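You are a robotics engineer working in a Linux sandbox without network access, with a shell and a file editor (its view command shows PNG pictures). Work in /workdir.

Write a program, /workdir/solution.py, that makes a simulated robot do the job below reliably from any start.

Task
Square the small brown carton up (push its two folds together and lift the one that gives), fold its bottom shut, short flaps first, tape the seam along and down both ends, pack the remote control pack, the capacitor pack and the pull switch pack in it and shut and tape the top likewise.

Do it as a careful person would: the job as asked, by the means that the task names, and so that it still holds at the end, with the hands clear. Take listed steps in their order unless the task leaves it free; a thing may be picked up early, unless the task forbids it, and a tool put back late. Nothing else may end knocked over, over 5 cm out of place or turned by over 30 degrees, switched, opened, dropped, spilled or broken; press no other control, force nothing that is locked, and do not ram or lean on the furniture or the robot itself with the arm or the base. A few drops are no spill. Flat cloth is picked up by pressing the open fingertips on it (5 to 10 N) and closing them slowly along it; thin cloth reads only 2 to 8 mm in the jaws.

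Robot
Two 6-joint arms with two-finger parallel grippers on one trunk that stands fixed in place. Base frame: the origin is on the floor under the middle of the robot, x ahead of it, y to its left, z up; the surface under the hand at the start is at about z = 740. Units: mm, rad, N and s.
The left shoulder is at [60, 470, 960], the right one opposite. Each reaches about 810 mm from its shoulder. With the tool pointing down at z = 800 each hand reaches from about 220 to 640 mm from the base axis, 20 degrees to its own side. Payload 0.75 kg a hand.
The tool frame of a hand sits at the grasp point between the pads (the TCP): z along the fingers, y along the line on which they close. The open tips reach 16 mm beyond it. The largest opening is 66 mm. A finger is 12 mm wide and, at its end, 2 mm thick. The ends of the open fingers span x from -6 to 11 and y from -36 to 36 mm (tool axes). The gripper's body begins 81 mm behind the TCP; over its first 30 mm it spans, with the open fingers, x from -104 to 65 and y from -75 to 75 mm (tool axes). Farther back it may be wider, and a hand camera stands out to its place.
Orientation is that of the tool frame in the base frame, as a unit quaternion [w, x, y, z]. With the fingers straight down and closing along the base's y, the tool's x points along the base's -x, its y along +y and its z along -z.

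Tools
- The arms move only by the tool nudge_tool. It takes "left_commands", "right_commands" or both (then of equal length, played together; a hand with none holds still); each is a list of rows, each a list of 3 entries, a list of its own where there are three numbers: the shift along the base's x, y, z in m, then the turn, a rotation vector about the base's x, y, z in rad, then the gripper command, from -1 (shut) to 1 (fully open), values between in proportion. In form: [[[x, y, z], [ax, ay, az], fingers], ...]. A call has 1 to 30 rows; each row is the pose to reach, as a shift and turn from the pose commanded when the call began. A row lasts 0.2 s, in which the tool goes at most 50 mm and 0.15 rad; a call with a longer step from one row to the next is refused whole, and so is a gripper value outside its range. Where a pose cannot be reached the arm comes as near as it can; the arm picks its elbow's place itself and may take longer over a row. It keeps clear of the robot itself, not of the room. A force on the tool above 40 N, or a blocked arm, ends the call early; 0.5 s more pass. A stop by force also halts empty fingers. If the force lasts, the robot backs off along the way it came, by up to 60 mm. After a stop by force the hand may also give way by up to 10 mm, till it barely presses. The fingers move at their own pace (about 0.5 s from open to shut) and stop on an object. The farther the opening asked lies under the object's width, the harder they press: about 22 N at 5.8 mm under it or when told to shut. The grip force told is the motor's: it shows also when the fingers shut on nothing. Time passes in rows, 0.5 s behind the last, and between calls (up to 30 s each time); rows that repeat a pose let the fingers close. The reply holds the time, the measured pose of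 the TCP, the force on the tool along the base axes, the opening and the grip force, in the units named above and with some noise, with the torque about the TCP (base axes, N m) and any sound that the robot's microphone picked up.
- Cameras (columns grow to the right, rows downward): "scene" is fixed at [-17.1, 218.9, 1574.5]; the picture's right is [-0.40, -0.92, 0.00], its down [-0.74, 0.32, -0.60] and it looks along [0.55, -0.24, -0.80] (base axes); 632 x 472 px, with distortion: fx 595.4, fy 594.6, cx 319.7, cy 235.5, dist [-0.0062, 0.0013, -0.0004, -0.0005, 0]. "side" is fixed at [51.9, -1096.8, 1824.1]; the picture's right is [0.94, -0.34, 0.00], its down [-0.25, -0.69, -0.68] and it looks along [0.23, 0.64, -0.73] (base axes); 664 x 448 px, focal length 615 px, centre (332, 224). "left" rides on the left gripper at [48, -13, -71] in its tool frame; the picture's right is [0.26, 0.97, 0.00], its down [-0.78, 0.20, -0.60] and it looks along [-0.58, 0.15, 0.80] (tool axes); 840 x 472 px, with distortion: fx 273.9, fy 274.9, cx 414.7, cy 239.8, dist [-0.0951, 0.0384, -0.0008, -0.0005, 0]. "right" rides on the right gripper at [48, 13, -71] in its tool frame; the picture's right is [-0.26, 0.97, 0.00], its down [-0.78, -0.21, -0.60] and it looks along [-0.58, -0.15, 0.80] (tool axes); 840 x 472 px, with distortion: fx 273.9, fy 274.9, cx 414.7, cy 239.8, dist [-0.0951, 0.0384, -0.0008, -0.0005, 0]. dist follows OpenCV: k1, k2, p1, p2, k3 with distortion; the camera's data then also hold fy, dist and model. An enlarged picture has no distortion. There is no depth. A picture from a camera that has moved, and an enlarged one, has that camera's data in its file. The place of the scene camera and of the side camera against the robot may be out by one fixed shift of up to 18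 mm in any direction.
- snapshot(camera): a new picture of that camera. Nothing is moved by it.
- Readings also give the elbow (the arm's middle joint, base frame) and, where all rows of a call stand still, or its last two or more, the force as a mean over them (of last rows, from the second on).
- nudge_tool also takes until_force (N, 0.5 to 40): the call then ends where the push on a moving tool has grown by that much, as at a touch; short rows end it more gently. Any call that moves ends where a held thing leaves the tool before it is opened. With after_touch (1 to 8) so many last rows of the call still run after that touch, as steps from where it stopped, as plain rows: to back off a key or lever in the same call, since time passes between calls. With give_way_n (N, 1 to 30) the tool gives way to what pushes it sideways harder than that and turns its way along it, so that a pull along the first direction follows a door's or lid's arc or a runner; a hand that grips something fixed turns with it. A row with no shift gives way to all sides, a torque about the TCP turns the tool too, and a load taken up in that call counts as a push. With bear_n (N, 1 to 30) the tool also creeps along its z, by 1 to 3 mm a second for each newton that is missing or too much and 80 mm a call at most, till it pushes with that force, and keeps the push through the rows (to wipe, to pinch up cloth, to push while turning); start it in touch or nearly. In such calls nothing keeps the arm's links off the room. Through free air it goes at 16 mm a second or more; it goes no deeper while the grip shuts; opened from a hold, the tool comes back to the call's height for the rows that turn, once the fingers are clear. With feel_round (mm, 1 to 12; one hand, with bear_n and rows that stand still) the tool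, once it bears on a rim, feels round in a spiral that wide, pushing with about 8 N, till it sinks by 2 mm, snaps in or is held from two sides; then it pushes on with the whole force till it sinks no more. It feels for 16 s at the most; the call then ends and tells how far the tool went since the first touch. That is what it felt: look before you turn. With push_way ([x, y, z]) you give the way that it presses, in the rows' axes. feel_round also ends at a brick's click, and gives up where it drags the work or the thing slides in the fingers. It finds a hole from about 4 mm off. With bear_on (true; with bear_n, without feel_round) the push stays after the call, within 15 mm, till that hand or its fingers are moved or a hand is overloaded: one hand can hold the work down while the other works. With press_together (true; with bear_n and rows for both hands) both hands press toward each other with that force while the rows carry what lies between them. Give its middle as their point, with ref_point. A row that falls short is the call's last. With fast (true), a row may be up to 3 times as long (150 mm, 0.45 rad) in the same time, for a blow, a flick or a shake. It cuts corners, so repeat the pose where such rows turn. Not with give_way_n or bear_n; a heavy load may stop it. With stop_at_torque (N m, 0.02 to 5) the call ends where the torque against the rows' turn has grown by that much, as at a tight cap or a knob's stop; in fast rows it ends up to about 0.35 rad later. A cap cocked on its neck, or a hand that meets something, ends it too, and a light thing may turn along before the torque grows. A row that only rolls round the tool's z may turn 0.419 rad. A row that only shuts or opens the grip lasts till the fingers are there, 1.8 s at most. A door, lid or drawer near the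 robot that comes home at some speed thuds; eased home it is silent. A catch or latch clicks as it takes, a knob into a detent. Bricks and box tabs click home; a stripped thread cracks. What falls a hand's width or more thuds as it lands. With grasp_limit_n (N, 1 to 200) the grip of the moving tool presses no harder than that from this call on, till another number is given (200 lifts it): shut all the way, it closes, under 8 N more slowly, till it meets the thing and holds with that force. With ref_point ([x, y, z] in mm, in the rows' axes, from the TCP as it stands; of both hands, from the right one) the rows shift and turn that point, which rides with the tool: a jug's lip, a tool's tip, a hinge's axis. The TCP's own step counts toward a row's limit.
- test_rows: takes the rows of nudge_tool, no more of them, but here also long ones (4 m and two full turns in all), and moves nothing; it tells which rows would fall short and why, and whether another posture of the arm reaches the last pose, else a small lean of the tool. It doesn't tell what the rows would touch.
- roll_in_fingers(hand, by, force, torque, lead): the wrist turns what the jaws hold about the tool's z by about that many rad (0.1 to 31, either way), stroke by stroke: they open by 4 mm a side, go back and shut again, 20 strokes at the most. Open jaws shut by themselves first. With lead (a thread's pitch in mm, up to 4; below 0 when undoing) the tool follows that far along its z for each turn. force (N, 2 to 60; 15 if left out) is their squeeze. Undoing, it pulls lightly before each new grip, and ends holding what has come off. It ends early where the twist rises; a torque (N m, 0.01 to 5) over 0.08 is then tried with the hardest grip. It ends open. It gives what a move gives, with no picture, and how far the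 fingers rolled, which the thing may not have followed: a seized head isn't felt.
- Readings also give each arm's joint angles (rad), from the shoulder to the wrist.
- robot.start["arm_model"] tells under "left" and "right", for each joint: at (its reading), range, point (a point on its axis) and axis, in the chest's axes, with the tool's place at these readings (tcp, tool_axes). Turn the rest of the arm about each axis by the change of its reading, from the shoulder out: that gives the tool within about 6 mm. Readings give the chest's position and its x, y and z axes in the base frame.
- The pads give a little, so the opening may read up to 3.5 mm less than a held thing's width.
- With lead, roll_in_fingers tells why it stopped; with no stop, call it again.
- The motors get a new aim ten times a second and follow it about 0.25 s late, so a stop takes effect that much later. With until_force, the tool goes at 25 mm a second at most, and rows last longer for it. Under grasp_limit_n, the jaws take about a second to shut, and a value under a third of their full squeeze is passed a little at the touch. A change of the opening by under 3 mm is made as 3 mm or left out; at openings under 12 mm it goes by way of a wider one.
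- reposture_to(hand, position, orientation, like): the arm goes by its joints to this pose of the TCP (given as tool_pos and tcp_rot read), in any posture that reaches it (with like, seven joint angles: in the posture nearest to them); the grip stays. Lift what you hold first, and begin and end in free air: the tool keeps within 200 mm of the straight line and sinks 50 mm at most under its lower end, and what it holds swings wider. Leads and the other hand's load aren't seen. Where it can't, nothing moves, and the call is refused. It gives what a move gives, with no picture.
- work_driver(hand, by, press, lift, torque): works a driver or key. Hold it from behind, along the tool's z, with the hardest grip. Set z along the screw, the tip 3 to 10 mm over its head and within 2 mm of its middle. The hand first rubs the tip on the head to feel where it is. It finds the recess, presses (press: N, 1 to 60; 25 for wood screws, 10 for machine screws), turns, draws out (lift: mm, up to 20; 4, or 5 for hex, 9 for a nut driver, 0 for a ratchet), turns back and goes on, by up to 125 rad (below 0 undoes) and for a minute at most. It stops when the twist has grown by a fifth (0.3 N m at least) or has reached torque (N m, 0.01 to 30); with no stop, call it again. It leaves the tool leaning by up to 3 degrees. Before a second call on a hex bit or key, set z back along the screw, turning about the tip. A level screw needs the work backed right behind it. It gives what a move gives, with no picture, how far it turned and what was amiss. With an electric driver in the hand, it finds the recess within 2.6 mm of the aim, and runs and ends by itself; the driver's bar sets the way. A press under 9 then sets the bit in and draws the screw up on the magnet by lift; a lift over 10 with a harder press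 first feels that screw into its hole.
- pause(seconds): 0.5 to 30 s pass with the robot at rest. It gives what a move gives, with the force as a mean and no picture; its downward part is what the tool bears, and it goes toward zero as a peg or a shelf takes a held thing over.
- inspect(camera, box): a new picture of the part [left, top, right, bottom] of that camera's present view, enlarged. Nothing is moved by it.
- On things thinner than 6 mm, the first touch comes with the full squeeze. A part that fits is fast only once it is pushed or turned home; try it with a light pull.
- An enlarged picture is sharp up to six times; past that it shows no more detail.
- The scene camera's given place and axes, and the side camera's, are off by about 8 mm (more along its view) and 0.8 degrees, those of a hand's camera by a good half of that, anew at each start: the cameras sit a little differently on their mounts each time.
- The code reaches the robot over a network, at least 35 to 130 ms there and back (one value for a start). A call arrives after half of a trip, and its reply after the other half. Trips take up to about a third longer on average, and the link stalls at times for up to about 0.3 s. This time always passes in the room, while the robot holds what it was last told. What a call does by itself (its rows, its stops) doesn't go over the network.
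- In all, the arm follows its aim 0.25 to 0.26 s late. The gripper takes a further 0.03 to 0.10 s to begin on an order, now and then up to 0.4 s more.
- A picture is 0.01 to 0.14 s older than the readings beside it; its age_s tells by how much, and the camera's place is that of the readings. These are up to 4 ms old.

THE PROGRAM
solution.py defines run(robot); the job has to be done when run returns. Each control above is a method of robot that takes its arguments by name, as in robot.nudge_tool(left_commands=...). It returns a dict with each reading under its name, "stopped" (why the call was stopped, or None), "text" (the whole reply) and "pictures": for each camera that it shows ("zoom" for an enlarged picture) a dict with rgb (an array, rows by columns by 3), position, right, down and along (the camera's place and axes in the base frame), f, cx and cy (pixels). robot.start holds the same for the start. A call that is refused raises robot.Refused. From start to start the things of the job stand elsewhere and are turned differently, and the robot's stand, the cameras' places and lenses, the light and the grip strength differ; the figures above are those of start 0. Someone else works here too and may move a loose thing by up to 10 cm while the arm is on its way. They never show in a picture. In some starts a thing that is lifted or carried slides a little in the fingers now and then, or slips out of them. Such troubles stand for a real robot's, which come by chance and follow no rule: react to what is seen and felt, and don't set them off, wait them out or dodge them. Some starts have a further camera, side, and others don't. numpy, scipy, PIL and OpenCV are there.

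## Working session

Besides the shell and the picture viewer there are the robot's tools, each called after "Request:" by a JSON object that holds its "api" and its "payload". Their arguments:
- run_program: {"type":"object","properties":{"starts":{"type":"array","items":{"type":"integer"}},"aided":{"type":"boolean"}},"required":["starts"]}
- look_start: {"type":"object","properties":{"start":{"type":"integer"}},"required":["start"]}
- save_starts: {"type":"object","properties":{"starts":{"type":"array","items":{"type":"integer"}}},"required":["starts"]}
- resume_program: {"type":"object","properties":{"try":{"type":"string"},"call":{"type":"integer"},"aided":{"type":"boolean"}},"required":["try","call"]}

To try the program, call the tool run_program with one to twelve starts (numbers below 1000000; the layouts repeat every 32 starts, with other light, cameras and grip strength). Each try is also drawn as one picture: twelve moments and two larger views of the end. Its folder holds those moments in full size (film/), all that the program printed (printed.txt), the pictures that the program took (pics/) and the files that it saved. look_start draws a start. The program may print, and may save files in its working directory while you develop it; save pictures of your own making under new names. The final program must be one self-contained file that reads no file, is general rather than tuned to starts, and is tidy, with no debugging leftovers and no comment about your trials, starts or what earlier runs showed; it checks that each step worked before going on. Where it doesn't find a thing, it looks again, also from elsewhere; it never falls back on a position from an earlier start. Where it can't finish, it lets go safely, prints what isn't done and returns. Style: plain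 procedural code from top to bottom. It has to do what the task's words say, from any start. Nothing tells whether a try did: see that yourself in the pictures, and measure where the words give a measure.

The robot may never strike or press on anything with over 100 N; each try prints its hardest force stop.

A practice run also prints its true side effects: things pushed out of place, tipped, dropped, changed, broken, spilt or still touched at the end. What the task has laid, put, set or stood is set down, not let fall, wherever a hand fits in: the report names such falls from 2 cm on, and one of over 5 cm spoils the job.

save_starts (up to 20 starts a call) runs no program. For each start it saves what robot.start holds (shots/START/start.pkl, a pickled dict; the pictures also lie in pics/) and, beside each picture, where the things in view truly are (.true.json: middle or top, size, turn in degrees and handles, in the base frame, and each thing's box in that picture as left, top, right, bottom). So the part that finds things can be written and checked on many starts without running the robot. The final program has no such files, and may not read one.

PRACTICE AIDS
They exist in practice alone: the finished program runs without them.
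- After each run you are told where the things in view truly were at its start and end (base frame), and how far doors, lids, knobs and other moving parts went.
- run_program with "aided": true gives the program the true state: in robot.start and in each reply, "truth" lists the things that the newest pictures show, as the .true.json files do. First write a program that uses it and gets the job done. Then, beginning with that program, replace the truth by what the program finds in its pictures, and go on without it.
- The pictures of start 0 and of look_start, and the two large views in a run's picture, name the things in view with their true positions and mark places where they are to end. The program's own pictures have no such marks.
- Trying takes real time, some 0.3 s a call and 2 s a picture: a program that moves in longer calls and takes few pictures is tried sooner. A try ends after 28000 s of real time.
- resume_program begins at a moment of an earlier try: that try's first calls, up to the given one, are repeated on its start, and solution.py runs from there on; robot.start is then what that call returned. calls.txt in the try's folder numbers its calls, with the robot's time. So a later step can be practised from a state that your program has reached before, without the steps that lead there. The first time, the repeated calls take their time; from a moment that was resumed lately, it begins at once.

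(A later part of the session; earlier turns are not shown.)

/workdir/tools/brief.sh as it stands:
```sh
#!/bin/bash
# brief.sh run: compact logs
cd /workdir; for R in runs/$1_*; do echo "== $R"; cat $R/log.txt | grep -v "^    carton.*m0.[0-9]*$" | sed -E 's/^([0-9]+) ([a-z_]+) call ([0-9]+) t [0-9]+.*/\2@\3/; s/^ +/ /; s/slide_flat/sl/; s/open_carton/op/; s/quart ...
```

```bash
cd /workdir; ls; wc -l src/*.py; W=260 tools/brief.sh 077 | cut -c1-400
```

```text
__pycache__
dev
pics
runs
shots
solution.py
src
start0
tools
view
   32 src/dev0.py
  111 src/dev1.py
  345 src/p1_base.py
  484 src/p2_vision.py
  385 src/p3_steps.py
  284 src/p4_tape.py
  126 src/p5_job.py
   20 src/x1.py
   19 src/x2.py
    4 src/x3.py
 1810 total
== runs/077_start0
survey [437 -10 105] gauge [2.3 -1.5 -0.0] edge 240 [2 0 0 0] [-1 0 -1 0] [2 0 -3 0] [1 0 -1 0] sl@38 op@53 op@75 q@95 drag@112 sh@130 lo@147 tk@160  gun 48 [-55 -17 -13] off [1 1 -1] tp@175  gun 48 [-55 -17 -13] off [2 2 -1] pb@197  seam 11  end + ...........

== runs/077_start15
survey [373 -69 78] gauge [-0.7 -4.9 -0.9] edge 192 [5 0 1 0] [0 -2 -1 0] [-5 -1 2 0] [-1 -2 2 0] sl@42 op@57 q@79 drag@96 While trying to move the carton: the left arm cannot reach [ 375.  -14. 1015.] back_off@100 drag@112 While trying to move the carton: the

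== runs/077_start17
survey [381 55 71] gauge [1.1 1.6 0.8] edge 192 [-3 1 0 0] [2 3 0 0] [5 2 -1 0] [4 1 -2 0] sl@38 op@53 q@75 drag@92 sh@110 lo@127 tk@140  gun 48 [-50 -17 -10] off [2 5 -1] tp@157  gun 48 [-51 -17 -11] off [4 5 -3] pb@179  seam 10  end + ..............  end - #

== runs/077_start19
survey [399 8 60] gauge [4.3 3.1 -0.2] edge 243 [0 0 1 0] [-2 -3 0 0] [0 -1 0 0] [-1 -1 -1 0] sl@38 op@53 q@74 drag@91 sh@108 lo@125 tk@138  gun 48 [-54 -17 -13] off [1 2 -7] tp@154  gun 48 [-53 -17 -13] off [5 5 -1] pb@176  seam 11  end + ..............  end 

== runs/077_start2
survey [390 -46 88] gauge [-0.1 -0.1 0.9] edge 189 [-3 0 0 0] [0 2 -1 0] [4 2 0 0] [-2 -19 -59 0] sl@38 op@53 op@75  carton [375 -147 87 94 -3 1 2 2] m0.85 | off [-3 -8 0 15 -3 1 2 2] dz 2 q@95 drag@112 While trying to move the carton: the left arm cannot reac

== runs/077_start23
survey [406 -37 77] gauge [2.9 0.3 0.6] edge 192 [-3 0 0 0] [2 1 0 0] [5 1 0 0] [5 -1 4 0] sl@38 op@53 q@75 drag@92 sh@110 lo@126 tk@139  gun 49 [-54 -17 -9] off [-3 2 9] tp@155  gun 49 [-56 -17 -8] off [2 6 2] pb@174  seam 11  end + ..............  end - ####

== runs/077_start25
survey [378 39 89] gauge [0.4 -1.0 -0.8] edge 192 [4 -1 0 0] [-1 -2 -1 0] [-3 -4 -1 0] [-3 -3 0 0] sl@38 op@53 op@75 q@95 drag@112 sh@130 lo@146 tk@159  gun 48 [-53 -17 -15] off [4 -1 2] tp@175  gun 48 [-54 -17 -13] off [5 4 0] pb@194  seam 11  end + #######..

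== runs/077_start6
survey [293 -65 72] gauge [0.0 0.0 0.0] edge 243 [-7 -1 1 0] [-4 3 2 0] [0 1 2 0] [-3 -1 0 0] sl@42 op@57 q@79 drag@95 sh@112 lo@129  carton [335 27 42 90 84 90 90 90] m0.79 | off [-6 0 1 1 -7 -1 -1 -1] dz 0 tk@142  gun 49 [-53 -17 -13] off [2 3 -10] tp@158  g
```

```bash
cd /workdir; cat src/p4_tape.py
```

```text
# ---------------------------------------------------------------- the tape gun

ROLLER = V(139.5, -47.5, 0)    # in the gun's axes
GUN_WEIGHT = 3.4
HELD_GUN = blocks(((-90, -16.5, 0), 0, (63, 10, 15)), *[((35, 9, 0), by, (53.8, 7.1, 24)) for by in range(0, 180, 15)])


def gun_in_hand(swung, grasp):
    """The gun's middle and axes in the tool's axes, hanging by that angle from a grasp point on its handle."""
    axes = np.array([[cosd(swung), 0, sind(swung)], [0, -1, 0], [sind(swung), 0, -cosd(swung)]]).T
    return -axes @ grasp, axes


def carry_gun(middle, axes):
    STATE['gun'] = middle, axes
    ARM['left'].update(push_at=middle + axes @ ROLLER, load=GUN_WEIGHT, load_at=middle + axes @ V(25, 0, -5))


def gun_pose(roller, way, forward_by):
    """The left hand's pose with the roller at a point, the nose down and the handle leaning along `way`."""
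    middle, axes = STATE['gun']
    nose, axle = -Z * cosd(forward_by) - way * sind(forward_by), np.cross(Z, way)
    gun = np.column_stack([nose, np.cross(axle, nose), axle])
    R = gun @ axes.T
    return roller - gun @ ROLLER - R @ middle, R


def gun_grasp(place, up=0):
    nose = heading(place[2])
    side = np.cross(Z, nose)
    return V(*place[:2], TABLE + 23 + up) - nose * 43 - side * 16.5, frame(-Z, -side)


def held_gun_outline(view, shape):
    """The handle's and the roll's outline, and the near rim of the roll's face."""
    block, local, _ = outline(view, shape, 10)
    rim = [[heading(a + by) * r + (125, 25.5, 24) for by, r in ((-5, 54), (5, 54), (0, 53))] for a in range(120, 225, 10)]
    return np.r_[block, [0] * len(rim)], np.vstack([local, rim]), np.arange(len(block) + len(rim)) < len(block)


def see_gun_in_hand():
    """Finds how the gun hangs in the left hand."""
    def hanging(x):
        middle, axes = gun_in_hand(x[0], V(x[1], -17, x[2]))
        return rotvec(np.radians([x[3], 0, x[4]])) @ middle, rotvec(np.radians([x[3], 0, x[4]])) @ axes

    def model(x, view):
        middle, axes = hanging(x)
        return moved(HELD_GUN, arm['R'] @ axes, O, arm['p'] + arm['R'] @ middle)
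    arm, view = ARM['left'], snapshot('left')
    x, met, _ = max((refine([view], model, V(48, along, along / 4, 0, 0), V(1.5, 6, 3, 1.5, 1.5), V(1, -1, 0),
                            (24, 12, 6, 3), held_gun_outline) for along in (-50, -38, -62)), key=lambda fit: fit[1])
    if met < .4:
        raise RuntimeError('the tape gun does not hang in the hand as it should')
    carry_gun(*hanging(x))


def take_gun():
    """Takes the gun by its handle, lightly at first, so that it swings nose down against the hand."""
    for attempt in range(4):
        place = find_thing(GUN, STATE['things'][GUN], 130)
        swing('left', *gun_grasp(place, 150), .6)
        go('left', gun_grasp(place, 70))
        settle('left')
        seen = fit_thing(GUN, [snapshot('left')], place, 20, 0)
        if seen is None or norm(seen - place) > 8:
            shift('left', Z * 150)
            continue
        go('left', gun_grasp(seen), step=12)
        settle('left')
        set_grip('left', -1, 2, grasp_limit_n=13)
        if not 12 < ARM['left']['opening'] < 29:
            set_grip('left', .6)
            shift('left', Z * 200)
            continue
        STATE.setdefault('gun_home', seen)
        STATE['gun'] = gun_in_hand(0, V(-42, -16.5, -7))
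        shift('left', Z * 135, step=12)
        set_grip('left', -1, 3, grasp_limit_n=200)
        shift('left', Z * 100, step=20)
        see_gun_in_hand()
        go('left', gun_pose(V(400, 330, 900), Y, 0), by_joints=True)
        return
    raise RuntimeError('the tape gun could not be taken')


def put_gun_back():
    """Sets the gun's nose on the table where it lay and lowers the handle about it."""
    def handle(angle, up=0):
        return nose_tip + Z * up + turn(np.cross(Z, nose), angle) @ (Z * 21 - nose * 195), R
    place = STATE['gun_home']
    nose, R = heading(place[2]), gun_grasp(place)[1]
    nose_tip = gun_grasp(place, -22)[0] + nose * 190
    go('left', (*gun_pose(V(400, 330, 930), Y, 0), None, O), by_joints=True)
    go('left', handle(45, 60), by_joints=True)
    go('left', handle(45, 10), step=12)
    ARM['left'].update(push_at=O, load=1.5)
    go('left', handle(45), handle(39), handle(29), step=8, grasp_limit_n=13)
    ARM['left'].update(load=0)
    go('left', handle(20), handle(10), handle(0), step=8, dwell=1)
    set_grip('left', .5, 2, grasp_limit_n=200)
    del STATE['gun']
    STATE['things'][GUN] = place
    shift('left', Z * 150)


def pressing_pose(carton, along, across, up, press=0, forward=0, turned=30, by=25):
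    """The open right hand over the carton's top."""
    R = lean(rz(turned) @ carton['along'], by, 180)
    tip = carton['middle'] + carton['along'] * along + carton['across'] * across + Z * (57 + up)
    return tip - R @ TIP, R, 1, carton['along'] * forward - Z * press


def run_tape(carton, held, drift):
    """Rolls the tape up the near end, along the seam and down the far end, and cuts it there.

    `held` is the carton as it stood when the right hand took over its flaps. `drift` is how far the
    roller is taken to swing off the seam as the far end pries the gun in the fingers.
    """
    def roller(along, up, forward_by, push=0, press=0):
        aside = -drift * np.interp(along, (75, 106, 125), (0, .4, 1))
        return (*gun_pose(c + t * along + k * aside + Z * up, t, forward_by), None, t * push - Z * press)

    def roll(*stations, step=8):
        go('left', *[roller(*station) for station in stations], step=step)

    def roll_near(*stations, step=8, dwell=0):
        both(*[(roller(along, up, 0, push), holding_pose(held, 0, 20, max(0, push - 1.5)))
               for along, up, push in stations], step=step, dwell=dwell)

    def roll_far(*stations, step):
        both(*[(roller(*station), pressing_pose(carton, -80, -20, 0, 20, -.8 * station[3])) for station in stations],
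             step=step, dwell=1)
    c, t, k = carton['middle'], carton['along'], carton['across']
    go('left', *[drawn_in('left', *pose[:2]) for pose in (
        gun_pose(V(260, 230, 980), heading(50), 0), gun_pose(V(*(c - t * 160 + k * 130)[:2], 950), t, 0),
        roller(-150, 65, 3))])
    see_gun_in_hand()
    roll((-145, 6, 0), step=20)
    settle('left')
    STATE['heard'] = ''
    for push in (6, 7.5, 9):
        roll_near((-128, 6, 0), (-127, 6, push), dwell=1)
        roll_near((-127, 30, push + 1), (-127, 50, push + 1), dwell=2)
        if 'rip' in STATE['heard']:
            break
        roll_near((-140, 45, 0), (-140, 6, 0), step=12)
    else:
        raise RuntimeError('the tape did not stick')
    roll_near((-127, 70, 5), (-125, 82, 3))
    roll((-108, 80, 3, 1), (-104, 68, 4, 1, 5), (-85, 66, 4, 2, 7))
    go('right', holding_pose(held, 25), pressing_pose(carton, 80, -120, 90, turned=25, by=42), step=15)
    roll((-40, 66, 12, 2, 6), (0, 66, 15, 2, 6), (40, 66, 20, 2, 6), (75, 66, 30, 2, 6))
    go('right', pressing_pose(carton, 60, -140, 90, turned=25, by=42), pressing_pose(carton, -70, -120, 60, by=30),
       *[pressing_pose(carton, -80, -20, up, press) for up, press in ((25, 0), (0, 0), (0, 20))], step=20)
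    roll((92, 66, 48, 1, 6), (106, 66, 55, 0, 6))
    roll_far(*[(112 + 13 * sind(a), 52 + 13 * cosd(a), 55, -6 * sind(a) ** 2, 6 * cosd(a)) for a in (30, 60, 90)], step=3)
    roll_far((125, 12, 55, -6), step=4)
    for forward_by in (44, 38, 32, 26):
        if 'snap' not in STATE['heard']:
            roll_far((125, 12, forward_by, -7), step=8)
    roll((160, 30, 30), (170, 80, 30), step=15)
    go('right', pressing_pose(carton, -80, -20, 0), pressing_pose(carton, -80, -20, 25), step=12)
    withdraw(60, 50)


def is_taped(carton):
    """Whether the flaps are shut and the tape runs along the seam and down both ends."""
    if carton['flaps'].min() < 70:
        return False
    c, t = carton['middle'], carton['along']
    views = [look_from(h, V(*(c + SIDE[h] * (t * 250 + carton['across'] * 80))[:2], 1070).clip(230 * X - 999 * Y),
                       c + SIDE[h] * t * 80, Z) for h in HANDS]
    seam = taped_points(sum(views, []), carton, c + Z * 54 + np.linspace(-100, 100, 11)[:, None] * t)
    ends = [taped_points(view, carton, c + SIDE[h] * t * 113.5 + V(40, 30, 22)[:, None] * Z)
            for h, view in zip(HANDS, views) if view]
    return len(ends) == 2 and seam.sum() >= 9 and np.all(ends)


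# ---------------------------------------------------------------- packing

# For each pack: its place in the carton (along, across) and how hard it may be gripped.
PACKING = {'remote control pack': (25, -32, 14), 'capacitor pack': (60, 33, 11), 'pull switch pack': (-37, 33, 11)}


def pack_grasp(name, place, h, by, outward, skew, off):
    """A grasp across a pack, `off` from its middle, the hand leaning `by` along it and `outward` across it."""
    toward = heading(place[2] % 180)
    askew = rz(SIDE[h] * skew) @ toward
    R = turn(askew, -outward) @ lean(-SIDE[h] * askew, by)
    height = max(size_of(name, place)[2] - 24, 9 + 33 * sind(outward) * cosd(by))
    return V(*place[:2], TABLE + height) + SIDE[h] * toward * off - R @ TIP, R


def pack_release(name, carton, h, off):
    along, across, _ = PACKING[name]
    t = -SIDE[h] * carton['along']
    R = turn(carton['along'], 12 * np.sign(across)) @ lean(t, 22)
    return carton['middle'] + t * (along - off - 6) + carton['across'] * across, R


def best_grasp(name, carton):
    """The merit and the figures of the grasp on a pack that is best within reach and clear of all else."""
    others, options = obstacles(name) + [carton['shape']], []
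    offs = {'remote control pack': (10, 22, 34), 'capacitor pack': (12,), 'pull switch pack': (-20,)}[name]
    for h in HANDS if name == 'remote control pack' else ('right',):
        for by, outward, skew, off in grid((22, 30, 37), (0, 7, 13), (0, 12), offs):
            p, R = pack_grasp(name, STATE['things'][name], h, by, outward, skew, off)
            reach = max(wrist_reach(h, *pose) for pose in ((p, R), (p + Z * 60, R), pack_release(name, carton, h, off)))
            options.append((12 - max(0, reach - 572) / 2 - (by + 2 * outward + skew + off - offs[0] - 22) / 10,
                            h, by, outward, skew, off))
    best = (-np.inf,)
    for merit, *grasp in sorted(options, reverse=True):
        if merit > best[0]:
            p, R = pack_grasp(name, STATE['things'][name], *grasp)
            room = min(clearance(hand_points(p + d, R), others) for d in (O, Z * 30, Z * 60, R @ Z * -35, R @ Z * -80))
            best = max(best, (merit - max(0, 12 - room), *grasp))
    return best


def packing_place(name, carton):
    """Where the carton, its long flaps spread, leaves most room to take a pack; where it stands, if that will do."""
    def merit(place):
        spread = carton_at(*place, 90, (-77, 0, -77, 0), *carton['kind'])
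        return best_grasp(name, spread)[0] - 2 * (not is_at(carton, place)) - norm(place[:2] - (335, 10)) / 60
    xs = [max(x, STATE['edge'] + 70) for x in (300, 330)]
    return max([*grid(xs, np.arange(-50, 71, 30), [90]), V(*carton['fit'][:2], 90)], key=merit)


def is_packed(name, carton):
    """Whether a pack is in the carton. One that is neither there nor known on the table is sought."""
    if name in STATE['things']:
        return False
    for aside in (-60, -130):
        views = look_from('right', V(carton['middle'][0], carton['middle'][1] + aside, 1120), carton['middle'], Z + Y)
        if any(shows_pack(view, carton, name) for view in views):
            return True
    place = find_thing(name, V(*STATE['last_held'][:2], 90, 0), 170)
    if np.all(np.abs((V(*place[:2], 0) - carton['middle']) @ rz(carton['yaw']))[:2] < (LONG / 2, WIDE / 2)):
        del STATE['things'][name]
    return name not in STATE['things']


def pack(name, carton):
    """Takes a pack from the table and sets it into the carton."""
    _, h, *grasp = best_grasp(name, carton)
    place = STATE['things'][name]
    p, R = pack_grasp(name, place, h, *grasp)
    above = drawn_in(h, p + Z * 170 - R[:, 2] * 70, R)
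    swing(h, *above, 1)
    go(h, (p - R[:, 2] * 80,))
    settle(h)
    seen = fit_thing(name, [snapshot(h)], place, 20, 30, (0, 1))
    if seen is None or norm(seen - place) > 14:
        go(h, above)
        park(h)
        find_thing(name, place, 130)
        return
    STATE['things'][name], width = seen, size_of(name, seen)[1]
    p, R = pack_grasp(name, seen, h, *grasp)
    go(h, (p - R[:, 2] * 45, R))
    settle(h)
    go(h, (p,), step=12)
    settle(h)
    set_grip(h, -1, 2, grasp_limit_n=PACKING[name][2])
    if abs(ARM[h]['opening'] - width) > 8:
        raise RuntimeError('the fingers missed the ' + name)
    del STATE['things'][name]
    STATE['pack'] = h, p, R, width
    q, Q = pack_release(name, carton, h, grasp[3])
    shift(h, Z * 60, step=12)
    go(h, drawn_in(h, V(p[0] - 30, p[1] + SIDE[h] * 10, 965), R), drawn_in(h, q + Z * 185, Q), (q + Z * 70,), step=22)
    settle(h)
    expect(carton)
    go(h, (q,), step=10)
    let_go_of_pack()
    go(h, (q + Z * 70,), drawn_in(h, q + Z * 165, Q), step=20)


def let_go_of_pack():
    h, _, _, width = STATE.pop('pack')
    STATE['last_held'] = ARM[h]['p']
    set_grip(h, (width + 7) / 33 - 1, 2)
```

```bash
cd /workdir; cat tools/brief.sh; for s in 0 15 17 23; do echo "=== $s"; W=3000 tools/brief.sh 077 | grep -A1 "077_start$s\$" | tail -1 | cut -c1-2500; done
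```

```text
#!/bin/bash
# brief.sh run: compact logs
cd /workdir; for R in runs/$1_*; do echo "== $R"; cat $R/log.txt | grep -v "^    carton.*m0.[0-9]*$" | sed -E 's/^([0-9]+) ([a-z_]+) call ([0-9]+) t [0-9]+.*/\2@\3/; s/^ +/ /; s/slide_flat/sl/; s/open_carton/op/; s/quarter_turn/q/; s/fold_short_flaps/sh/; s/fold_long_flaps/lo/; s/take_gun/tk/; s/run_tape/tp/; s/put_gun_back/pb/; s/spread_long_flaps/sp/' | tr '\n' ' ' | cut -c1-${W:-1800}; echo; done
=== 0
survey [437 -10 105] gauge [2.3 -1.5 -0.0] edge 240 [2 0 0 0] [-1 0 -1 0] [2 0 -3 0] [1 0 -1 0] sl@38 op@53 op@75 q@95 drag@112 sh@130 lo@147 tk@160  gun 48 [-55 -17 -13] off [1 1 -1] tp@175  gun 48 [-55 -17 -13] off [2 2 -1] pb@197  seam 11  end + ..............  end - ########...... lo@213 tk@226  gun 47 [-54 -17 -13] off [2 2 -3] tp@241  gun 48 [-54 -17 -14] off [3 3 -7] pb@262  seam 11  end + ..............  end - ############.. lo@278 tk@291  gun 48 [-51 -17 -12] off [1 1 -5] tp@308  gun 48 [-52 -17 -12] off [1 2 -1] pb@327  seam 11  end + ..............  end - ############.. lo@343 tk@356  gun 47 [-53 -17 -14] off [1 2 -1] tp@372  gun 48 [-54 -17 -14] off [2 3 -7] pb@394  seam 11  end + ..............  end - ############.. lo@410 tk@423  gun 47 [-54 -17 -13] off [1 2 -1] tp@440  gun 48 [-54 -17 -15] off [2 2 -7] pb@459  seam 11  end + ..............  end - ############.. lo@475 tk@488 While trying to tape the seam: the tape gun does not hang in the hand as it should back_off@502 pb@507  seam 11  end + ..............  end - ############.. Stopped: could not tape the seam. Not done: shut and tape its bottom turn it over pack the three packs shut and tape its top. back_off@525 END call 533 t 1066 real 1227 
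=== 15
survey [373 -69 78] gauge [-0.7 -4.9 -0.9] edge 192 [5 0 1 0] [0 -2 -1 0] [-5 -1 2 0] [-1 -2 2 0] sl@42 op@57 q@79 drag@96 While trying to move the carton: the left arm cannot reach [ 375.  -14. 1015.] back_off@100 drag@112 While trying to move the carton: the left arm cannot reach [ 374.  -10. 1018.] back_off@116 drag@128 sh@146 lo@163 tk@176  gun 49 [-54 -17 -12] off [5 -1 -4] tp@192  gun 48 [-54 -17 -14] off [3 1 -3] pb@214  seam 11  end + ..............  end - ########...... lo@230 tk@243  gun 49 [-50 -17 -12] off [3 -3 2] tp@259  gun 48 [-50 -17 -12] off [3 1 -2] pb@281  seam 11  end + ..............  end - ############.. lo@297 tk@310  gun 48 [-54 -17 -13] off [5 -3 -5] tp@325  gun 48 [-54 -17 -14] off [4 2 -4] pb@346  seam 11  end + ..............  end - ############.. lo@362 tk@375  gun 48 [-54 -17 -12] off [5 -1 -5] tp@390  gun 48 [-54 -17 -14] off [4 3 -5] pb@411  seam 11  end + ..............  end - ############.. lo@427 tk@440  gun 48 [-54 -17 -13] off [4 -3 -8] tp@455  gun 48 [-54 -17 -14] off [4 1 -6] pb@477  seam 11  end + ..............  end - ############.. lo@493 tk@505  gun 48 [-54 -17 -13] off [4 -3 -8] tp@520  gun 48 [-54 -17 -14] off [5 4 -5] pb@542  seam 11  end + ..............  end - ############.. Stopped: could not tape the seam. Not done: shut and tape its bottom turn it over pack the three packs shut and tape its top. back_off@558 END call 566 t 1110 real 1310 
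=== 17
survey [381 55 71] gauge [1.1 1.6 0.8] edge 192 [-3 1 0 0] [2 3 0 0] [5 2 -1 0] [4 1 -2 0] sl@38 op@53 q@75 drag@92 sh@110 lo@127 tk@140  gun 48 [-50 -17 -10] off [2 5 -1] tp@157  gun 48 [-51 -17 -11] off [4 5 -3] pb@179  seam 10  end + ..............  end - ###########... lo@195 tk@208  gun 47 [-52 -17 -10] off [3 4 -1] tp@245 While trying to tape the seam: the tape gun does not hang in the hand as it should back_off@247 pb@252  carton [353 37 38 89 78 90 79 90] m0.66 | off [1 -1 -1 0 -13 0 -11 0] dz 0  seam 8  end + ..............  end - ###########... lo@268 tk@281 While trying to tape the seam: the tape gun does not hang in the hand as it should back_off@296 pb@301  carton [354 35 39 89 81 90 80 90] m0.63 | off [1 0 0 0 -9 0 -10 0] dz 0  seam 7  end + ..............  end - ###########... lo@319  carton [358 31 36 91 89 90 80 90] m0.62 | off [4 -3 -4 2 -2 0 -10 0] dz 0 tk@332 While trying to tape the seam: the tape gun does not hang in the hand as it should back_off@347 pb@352  poor look [354 34 39 90 82 90 80 90] 0.59  poor look [353 36 39 89 84 90 77 90] 0.57  seam 7  end + ..............  end - ###########... lo@378  poor look [355 28 32 87 89 90 90 90] 0.44 tk@393  gun 49 [-60 -17 -12] off [5 5 -9] tp@409  gun 48 [-57 -17 -15] off [1 3 0] pb@430  carton [355 37 39 90 73 90 74 90] m0.70 | off [2 -2 -1 0 -17 0 -17 0] dz 0  seam 6  end + ..............  end - ###########... lo@446 tk@458  gun 48 [-54 -17 -12] off [3 4 -4] tp@473  gun 49 [-54 -17 -12] off [3 4 1] pb@491  carton [358 39 39 90 78 90 78 90] m0.66 | off [2 -1 -1 0 -12 0 -13 0] dz 0  seam 7  end + ###########...  end - ###########... Stopped: could not tape the seam. Not done: shut and tape its bottom turn it over pack the three packs shut and tape its top. back_off@507 END call 515 t 992 real 1113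 
=== 23
survey [406 -37 77] gauge [2.9 0.3 0.6] edge 192 [-3 0 0 0] [2 1 0 0] [5 1 0 0] [5 -1 4 0] sl@38 op@53 q@75 drag@92 sh@110 lo@126 tk@139  gun 49 [-54 -17 -9] off [-3 2 9] tp@155  gun 49 [-56 -17 -8] off [2 6 2] pb@174  seam 11  end + ..............  end - ############.. lo@190 tk@203  gun 48 [-50 -17 -10] off [-1 3 1] tp@220  gun 48 [-51 -17 -11] off [3 5 0] pb@242  seam 11  end + ..............  end - ############.. lo@258 tk@271  gun 48 [-53 -17 -12] off [0 3 -5] tp@289  gun 48 [-53 -17 -12] off [3 5 -7] pb@311  seam 11  end + ..............  end - ############.. lo@327 tk@340  gun 49 [-54 -17 -10] off [-2 2 6] tp@356  gun 49 [-56 -17 -9] off [3 6 1] pb@377  seam 11  end + ..............  end - ############.. lo@393 tk@406  gun 48 [-54 -17 -12] off [0 3 -4] tp@422  gun 48 [-55 -17 -13] off [3 4 -6] pb@441  seam 11  end + ..............  end - ############.. lo@457 tk@470  gun 47 [-54 -17 -12] off [0 3 -9] tp@487  gun 48 [-54 -17 -12] off [3 3 -5] pb@508  seam 11  end + ..............  end - ############.. Stopped: could not tape the seam. Not done: shut and tape its bottom turn it over pack the three packs shut and tape its top. back_off@524 END call 532 t 1094 real 1290 
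```

```bash
cd /workdir; cat src/p1_base.py src/p5_job.py
```

```text
"""Erects a small carton, tapes its bottom, packs three packs in it and tapes its top.

Units are mm, N and degrees (joint angles in rad), in the robot's base frame.
"""
import cv2
import numpy as np
from scipy.optimize import least_squares
from scipy.spatial.transform import Rotation

# ---------------------------------------------------------------- geometry


def V(*a):
    return np.array(a, float)


O, X, Y, Z = V(0, 0, 0), V(1, 0, 0), V(0, 1, 0), V(0, 0, 1)
TABLE = 740.0
norm = np.linalg.norm


def unit(v):
    return np.asarray(v, float) / norm(v)


def sind(d):
    return np.sin(np.radians(d))


def cosd(d):
    return np.cos(np.radians(d))


def wrap(d, period=360):
    return (d + period / 2) % period - period / 2


def rotvec(v):
    return cv2.Rodrigues(np.asarray(v, float))[0]


def logrot(R):
    return Rotation.from_matrix(R).as_rotvec()


def turn(axis, d):
    return rotvec(unit(axis) * np.radians(d))


def ry(d):
    c, s = cosd(d), sind(d)
    return np.array([[c, 0, s], [0, 1, 0], [-s, 0, c]])


def rz(d):
    c, s = cosd(d), sind(d)
    return np.array([[c, -s, 0], [s, c, 0], [0, 0, 1]])


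def heading(d):
    return V(cosd(d), sind(d), 0)


def frame(z, y):
    """Tool axes with the fingers along z, closing as nearly along y as they can."""
    z = unit(z)
    y = unit(y - z * (y @ z))
    return np.column_stack([np.cross(y, z), y, z])


def lean(d, by, roll=0):
    """Tool axes that point down, leaning `by` toward the level direction d, jaws across d."""
    return frame(unit(d) * sind(by) - Z * cosd(by), np.cross(Z, d)) @ rz(roll)


def grid(*axes):
    return np.stack(np.meshgrid(*axes, indexing='ij'), -1).reshape(-1, len(axes)).astype(float)


# ---------------------------------------------------------------- arm model

HANDS = ('left', 'right')
SIDE = {'left': 1, 'right': -1}
SHOULDER = {'left': V(60, 470, 960), 'right': V(60, -470, 960)}
MIRROR = {'left': V(-1, 1, 1, -1, 1, -1), 'right': V(1, 1, 1, 1, 1, 1)}
UPPER_ARM, ELBOW_BEND, FOREARM, HAND = 305.9, 0.196, 300.0, 199.7
JOINT_MIN = V(-3.054, -1.815, 0.035, -3.054, -1.832, -3.054)
JOINT_MAX = V(3.054, 1.221, 3.106, 3.054, 2.199, 3.054)
STIFFNESS = V(80, 280, 270, 70, 140, 10) * 1000          # N mm / rad
FRICTION = V(.0024, .0117, .0096, .0038, .0043, .0034)   # rad by which a joint trails
REACH = 598                                              # shoulder to wrist
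TIP = V(0, 0, 16)


def forward(h, a):
    """TCP, tool axes, Jacobian and the joints' places for six joint angles."""
    a = np.degrees(a)
    R1 = rz(a[0])
    shoulder = SHOULDER[h]
    elbow = shoulder + R1 @ ry(a[1] + np.degrees(ELBOW_BEND))[:, 2] * UPPER_ARM
    R3 = R1 @ ry(a[1] + a[2])
    wrist = elbow + R3[:, 2] * FOREARM
    R4 = R3 @ rz(a[3])
    R = R4 @ ry(a[4]) @ rz(a[5])
    p = wrist + R[:, 2] * HAND
    axes = np.array([Z, R1[:, 1], R1[:, 1], R3[:, 2], R4[:, 1], R[:, 2]])
    joints = np.array([shoulder, shoulder, elbow, wrist, wrist, wrist])
    return p, R, np.vstack([np.cross(axes, p - joints).T, axes.T]), joints


def tool(h, a):
    return forward(h, a)[:2]


def wrist_reach(h, p, R):
    return norm(p - R[:, 2] * HAND - SHOULDER[h])


def drawn_in(h, p, R):
    """The pose, brought toward the shoulder on the level as far as it takes to be within easy reach."""
    d = p - R[:, 2] * HAND - SHOULDER[h]
    return p - unit(d * (1, 1, 0)) * max(0, norm(d[:2]) - np.sqrt((REACH - 18) ** 2 - d[2] ** 2)), R


def inverse(h, p, R, flipped):
    """Joint angles for a pose, with the wrist bent one way or, flipped, the other."""
    d = p - R[:, 2] * HAND - SHOULDER[h]
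    elbow = np.arccos(np.clip((d @ d - UPPER_ARM ** 2 - FOREARM ** 2) / (2 * UPPER_ARM * FOREARM), -1, 1))
    rise = np.arctan2(np.hypot(d[0], d[1]), d[2])
    rise -= np.arctan2(FOREARM * np.sin(elbow), UPPER_ARM + FOREARM * np.cos(elbow))
    a1, a2, a3 = np.arctan2(d[1], d[0]), rise - ELBOW_BEND, elbow + ELBOW_BEND
    M = (rz(np.degrees(a1)) @ ry(np.degrees(a2 + a3))).T @ R
    s = -1 if flipped else 1
    return V(a1, a2, a3, np.arctan2(s * M[1, 2], s * M[0, 2]), s * np.arccos(np.clip(M[2, 2], -1, 1)),
             np.arctan2(s * M[2, 1], -s * M[2, 0]))


def inverse_near(h, p, R, near):
    """The joint angles for a pose that follow on from `near` without a jump."""
    both = [inverse(h, p, R, flipped) for flipped in (False, True)]
    for a in both:
        a[[3, 5]] = near[[3, 5]] + wrap(a[[3, 5]] - near[[3, 5]], 2 * np.pi)
    return min(both, key=lambda a: np.abs(a - near).sum())


def reachable(h, p, R, a):
    return wrist_reach(h, p, R) < REACH and np.all(a > JOINT_MIN) and np.all(a < JOINT_MAX)


def sag(h, a):
    """How far the arm's own weight turns each joint from its command."""
    p, _, J, joints = forward(h, a)

    def moment(d):
        return np.cross(d, -Z * 1e-6) @ J[3:]
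    return (moment(joints[2] - joints[0]) * V(0, 23, 0, 0, 0, 0)
            + moment(joints[3] - joints).diagonal() * V(0, 30.4, 28, 0, 0, 0)
            + moment(p - joints[3]) * V(0, 13.6, 12.5, 38, 18.3, 0))


# ---------------------------------------------------------------- motion
# A waypoint is (TCP, tool axes, grip, push); None, or a short tuple, keeps what there is.
# The push is a force on the world, made by commanding the soft joints that much too far.

STATE = {}
ARM = {h: {} for h in HANDS}


def call(name, **arguments):
    """One robot call; keeps its readings and what was heard."""
    reply = getattr(STATE['robot'], name)(**arguments)
    if 'left_tool_pos' in reply:
        take_readings(reply)
    STATE['heard'] += ' '.join(line for line in reply['text'].split('\n') if line.startswith('heard'))
    return reply


def take_readings(reply):
    for h, arm in ARM.items():
        w, x, y, z = reply[h + '_tcp_rot']
        told = V(*reply[h + '_joint angles'])[[0, 1, 3, 4, 5, 6]] * MIRROR[h]
        finer = inverse_near(h, V(*reply[h + '_tool_pos']), Rotation.from_quat([x, y, z, w]).as_matrix(), told)
        arm['read'] = finer if np.abs(finer - told).max() < .004 else told
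        arm['p'], arm['R'] = tool(h, arm['read'] + arm['offset'])
        arm['opening'], arm['force'] = reply[h + '_opening'], V(*reply[h + '_force'])


def begin(robot):
    STATE.clear()
    STATE.update(robot=robot, heard='')
    for arm in ARM.values():
        arm.clear()
        arm.update(offset=np.zeros(6), holds=[], grip=1.0, push_at=O, load=0.0, load_at=O)
    take_readings(robot.start)
    for h in HANDS:
        hold_still(h)


def set_aim(h, a, **more):
    ARM[h].update(aim=a, **more)
    ARM[h]['aim_p'], ARM[h]['aim_R'] = tool(h, a)


def reposture(h, a, trail):
    arm = ARM[h]
    command = a - arm['offset'] - sag(h, a) + trail + lead(h, a, O)
    p, R = tool(h, command)
    x, y, z, w = Rotation.from_matrix(R).as_quat()
    reply = call('reposture_to', hand=h, position=p.tolist(), orientation=[float(v) for v in (w, x, y, z)],
                 like=np.insert(command * MIRROR[h], 2, 0).tolist())
    set_aim(h, a, command=(p, R), trail=trail, trim=np.zeros(6), push=O)
    return reply


def hold_still(h):
    """Makes the place where the arm is its aim, with no push."""
    reposture(h, ARM[h]['read'] + ARM[h]['offset'], np.zeros(6))


def lead(h, a, push):
    """The joint offsets that give this push and bear the load in the hand."""
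    arm = ARM[h]
    _, R, J, _ = forward(h, a)
    pairs = (push, arm['push_at']), (Z * arm['load'], arm['load_at'])
    return sum(J.T @ np.r_[f, np.cross(R @ r, f)] for f, r in pairs) / STIFFNESS


def command_rows(h, rows):
    """nudge_tool rows for rows of (joint angles, grip, push), and the arm's state behind them."""
    arm = ARM[h]
    p0, R0 = last_p, last_R = arm['command']
    before, trail = arm['aim'] + lead(h, arm['aim'], arm['push']), arm['trail']
    out = []
    for a, grip, push in rows:
        led = a + lead(h, a, push)
        trail, before = np.clip(trail + 4 * (led - before), -FRICTION, FRICTION), led
        p, R = tool(h, led - arm['offset'] - sag(h, a) + trail + arm['trim'])
        step, spin = p - last_p, logrot(R @ last_R.T)
        last_p = last_p + step * min(1, 49.5 / (norm(step) + 1e-9))
        last_R = rotvec(spin * min(1, .148 / (norm(spin) + 1e-9))) @ last_R
        out.append([((last_p - p0) / 1000).tolist(), logrot(last_R @ R0.T).tolist(), float(grip)])
    return out, dict(a=a, command=(last_p, last_R), trail=trail, grip=grip, push=push)


def play(rows, **options):
    for i in range(0, len(next(iter(rows.values()))), 30):
        made = {h: command_rows(h, rows[h][i:i + 30]) for h in rows}
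        reply = call('nudge_tool', **{h + '_commands': made[h][0] for h in rows}, **options)
        for h in rows:
            set_aim(h, **made[h][1])
        if reply['stopped']:
            for h in HANDS:
                hold_still(h)
            raise RuntimeError('an arm was stopped: ' + str(reply['stopped']))


def plan_rows(ways, step, spin, by_joints):
    """Rows of (joint angles, grip, push) that take the hands through their waypoints together."""
    now = {h: (ARM[h]['aim_p'], ARM[h]['aim_R'], ARM[h]['grip'], ARM[h]['push']) for h in ways}
    angles = {h: ARM[h]['aim'] for h in ways}
    rows = {h: [] for h in ways}
    for goals in zip(*ways.values()):
        goal = {h: tuple(old if new is None else new for old, new in zip(now[h], tuple(g) + (None,) * 3))
                for h, g in zip(ways, goals)}
        tracks, count = {}, 1
        for h in ways:
            (p0, R0), (p1, R1) = now[h][:2], goal[h][:2]
            track = [angles[h]]
            end = inverse(h, p1, R1, angles[h][4] < 0)
            for u in np.linspace(0, 1, 13)[1:]:
                if by_joints:
                    a = angles[h] + (end - angles[h]) * u
                    p, R = (p1, R1) if u == 1 else tool(h, a)
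                else:
                    p, R = p0 + (p1 - p0) * u, rotvec(logrot(R1 @ R0.T) * u) @ R0
                    a = inverse_near(h, p, R, track[-1])
                if not reachable(h, p, R, a):
                    raise RuntimeError('the %s arm cannot reach %s' % (h, np.round(p)))
                pa, Ra = tool(h, track[-1])
                need = max(norm(p - pa) / step, norm(logrot(R @ Ra.T)) / spin, np.abs(a - track[-1]).max() / .16)
                count = max(count, int(np.ceil(12 * need - 1e-3)))
                track.append(a)
            tracks[h] = np.array(track)
        for h in ways:
            for u in np.arange(1, count + 1) / count:
                angles[h] = V(*[np.interp(u * 12, range(13), column) for column in tracks[h].T])
                rows[h].append((angles[h], goal[h][2], now[h][3] + (goal[h][3] - now[h][3]) * u))
        now = goal
    return rows


def move(left=None, right=None, step=30, spin=.11, dwell=0, by_joints=False, **options):
    """Takes one hand or both through lists of waypoints, at `step` mm a row at the most."""
    ways = {h: way for h, way in zip(HANDS, (left, right)) if way}
    rows = plan_rows(ways, step, spin, by_joints)
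    play({h: r + r[-1:] * dwell for h, r in rows.items()}, **options)


def go(h, *waypoints, **options):
    move(**{h: list(waypoints)}, **options)


def both(*pairs, **options):
    move([pair[0] for pair in pairs], [pair[1] for pair in pairs], **options)


def shift(h, d, **options):
    go(h, (ARM[h]['aim_p'] + d, None, None, O), **options)


def set_grip(h, grip, dwell=1, **options):
    go(h, (None, None, grip), dwell=dwell, **options)


def swing(h, p, R, grip=None, flipped=False):
    """Goes to a pose in free air by the joints, whatever posture the arm is in."""
    arm = ARM[h]
    a = inverse(h, p, R, flipped)
    if not reachable(h, p, R, a):
        raise RuntimeError('the %s arm cannot reach %s' % (h, np.round(p)))
    if grip is not None and grip != arm['grip']:
        set_grip(h, grip, 0)
    reply = reposture(h, a, np.clip(4 * (a - arm['aim']), -FRICTION, FRICTION))
    if reply['stopped'] or np.abs(arm['read'] + arm['offset'] - a).max() > .1:
        hold_still(h)
        raise RuntimeError('the %s arm did not get to %s' % (h, np.round(p)))


def settle(*hands):
    """Corrects what the arms, in free air, are short of their aims."""
    hands = [h for h in hands if norm(ARM[h]['p'] - ARM[h]['aim_p']) > 1.5]
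    for h in hands:
        arm = ARM[h]
        error = arm['aim'] - arm['offset'] - arm['read']
        taken_up = np.sign(error) * FRICTION * np.where(error * arm['trail'] > 0, 1, .7)
        arm['trail'] = np.where(np.abs(error) > .002, taken_up, arm['trail'])
        arm['trim'] = arm['trim'] + error * .7
    if hands:
        play({h: [(ARM[h]['aim'], ARM[h]['grip'], ARM[h]['push'])] for h in hands})


def wait(seconds):
    call('pause', seconds=seconds)



# ---------------------------------------------------------------- the job

def back_off():
    """After a trouble: lets go of the carton, puts back what the hands carry and takes them up and away."""
    def rise(h, to):
        p, R = ARM[h]['aim_p'], ARM[h]['aim_R']
        go(h, drawn_in(h, p - R[:, 2] * 25, R), drawn_in(h, p + V(0, SIDE[h] * 40, np.clip(to - p[2], 0, 220)), R), step=15)
    for h in HANDS:
        hold_still(h)
    if 'gun' in STATE and ARM['left']['opening'] < 8:
        STATE['things'][GUN][:2] = ARM['left']['p'][:2]
        ARM['left'].update(push_at=O, load=0)
        del STATE['gun']
    if 'pack' in STATE:
        h, p, R, width = STATE['pack']
        if ARM[h]['opening'] > width - 10:
            rise(h, 980)
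            go(h, drawn_in(h, V(*p[:2], 965), R), (p + Z * 60,), (p,), step=12)
        let_go_of_pack()
    for h in HANDS:
        if h == 'right' or 'gun' not in STATE:
            if ARM[h]['opening'] > 1 or ARM[h]['p'][2] > TABLE + 100:
                set_grip(h, min(1, (ARM[h]['opening'] + 20) / 33 - 1))
        rise(h, 1060)
    if 'gun' in STATE:
        put_gun_back()


def work_till(done, act, what, tries=4):
    """Acts on the carton, looking at it after each attempt, till `done` holds for it."""
    for attempt in range(tries):
        carton = see_carton()
        if done(carton):
            return
        try:
            act(carton, attempt)
        except STATE['troubles'] as trouble:
            print('While trying to %s: %s' % (what, trouble))
            expect()
            back_off()
    if not done(see_carton()):
        raise RuntimeError('could not ' + what)


def bring_to(place, means, within=15, turned=6):
    work_till(lambda carton: is_at(carton, place, within, turned), lambda carton, attempt: means(carton, place),
              'move the carton')


def square_up():
    place = V(*turning_place(), 90)
    bring_to(place + V(0, OPENING_SHIFT, 0), slide_flat, 12, 5)
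    work_till(lambda carton: abs(carton['square'] - 90) < 12, open_carton, 'square the carton up', 6)


def stand_on_end():
    def tip_up(carton, attempt):
        quarter_turn(carton, 0, 90, 0, 0, 20, carton_at(*carton['fit'][:4], standing=True))
    work_till(lambda carton: carton['kind'][0], tip_up, 'stand the carton on end')


def shut_and_tape():
    def tape(carton, attempt):
        fold_long_flaps(carton)
        shut = see_carton(['left'])
        expect(shut, altered(shut, LONG_FLAPS, 50))
        take_gun()
        run_tape(shut, carton, (8, 15, 1, 11, 5, 19)[attempt])
        put_gun_back()
    bring_to(taping_place(), drag, 10, 3.5)
    work_till(lambda carton: carton['fit'][SHORT_FLAPS].min() > 77, fold_short_flaps, 'fold the short flaps')
    work_till(is_taped, tape, 'tape the seam', 6)


def turn_over():
    def tip_over(carton, attempt):
        x, y, yaw, square = carton['fit'][:4]
        if carton['kind'][0]:
            quarter_turn(carton, 90, 0, 90, 0, 20, carton_at(x, y, yaw, square, (90,) * 4))
        else:
            quarter_turn(carton, 0, -90, 90, 30, 25, carton_at(x, y, yaw, 180 - square, standing=True, other_end=90))
    bring_to(V(*turning_place(), 90), shove, 15, 7)
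    work_till(lambda carton: carton['kind'] == (True, 90), tip_over, 'turn the carton over', 6)


def pack_all():
    def spread(carton, attempt):
        place = V(362, np.clip(carton['fit'][1], -40, 40), 90)
        if is_at(carton, place, 12):
            spread_long_flaps(carton)
        else:
            drag(carton, place)

    def pack_it(carton, attempt):
        place = packing_place(name, carton)
        if is_at(carton, place):
            pack(name, carton)
        else:
            drag(carton, place)
    work_till(lambda carton: carton['fit'][LONG_FLAPS].max() < -62, spread, 'spread the long flaps', 6)
    for name in PACKS:
        work_till(lambda carton: is_packed(name, carton), pack_it, 'pack the ' + name, 9)


JOB = [('square the carton up', square_up), ('stand it on end', stand_on_end), ('shut and tape its bottom', shut_and_tape),
       ('turn it over', turn_over), ('pack the three packs', pack_all), ('shut and tape its top', shut_and_tape)]


def run(robot):
    begin(robot)
    STATE['troubles'] = RuntimeError, robot.Refused
    for h in HANDS:
        view_of(h, robot.start['pictures'][h])
    left_to_do = list(JOB)
    try:
        if not any(survey() for _ in range(3)):
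            raise RuntimeError('the flat carton is not to be seen')
        while left_to_do:
            left_to_do[0][1]()
            del left_to_do[0]
    except STATE['troubles'] as trouble:
        print('Stopped: %s. Not done: %s.' % (trouble, ', '.join(what for what, _ in left_to_do)))
        back_off()
    for h in HANDS:
        park(h)
```

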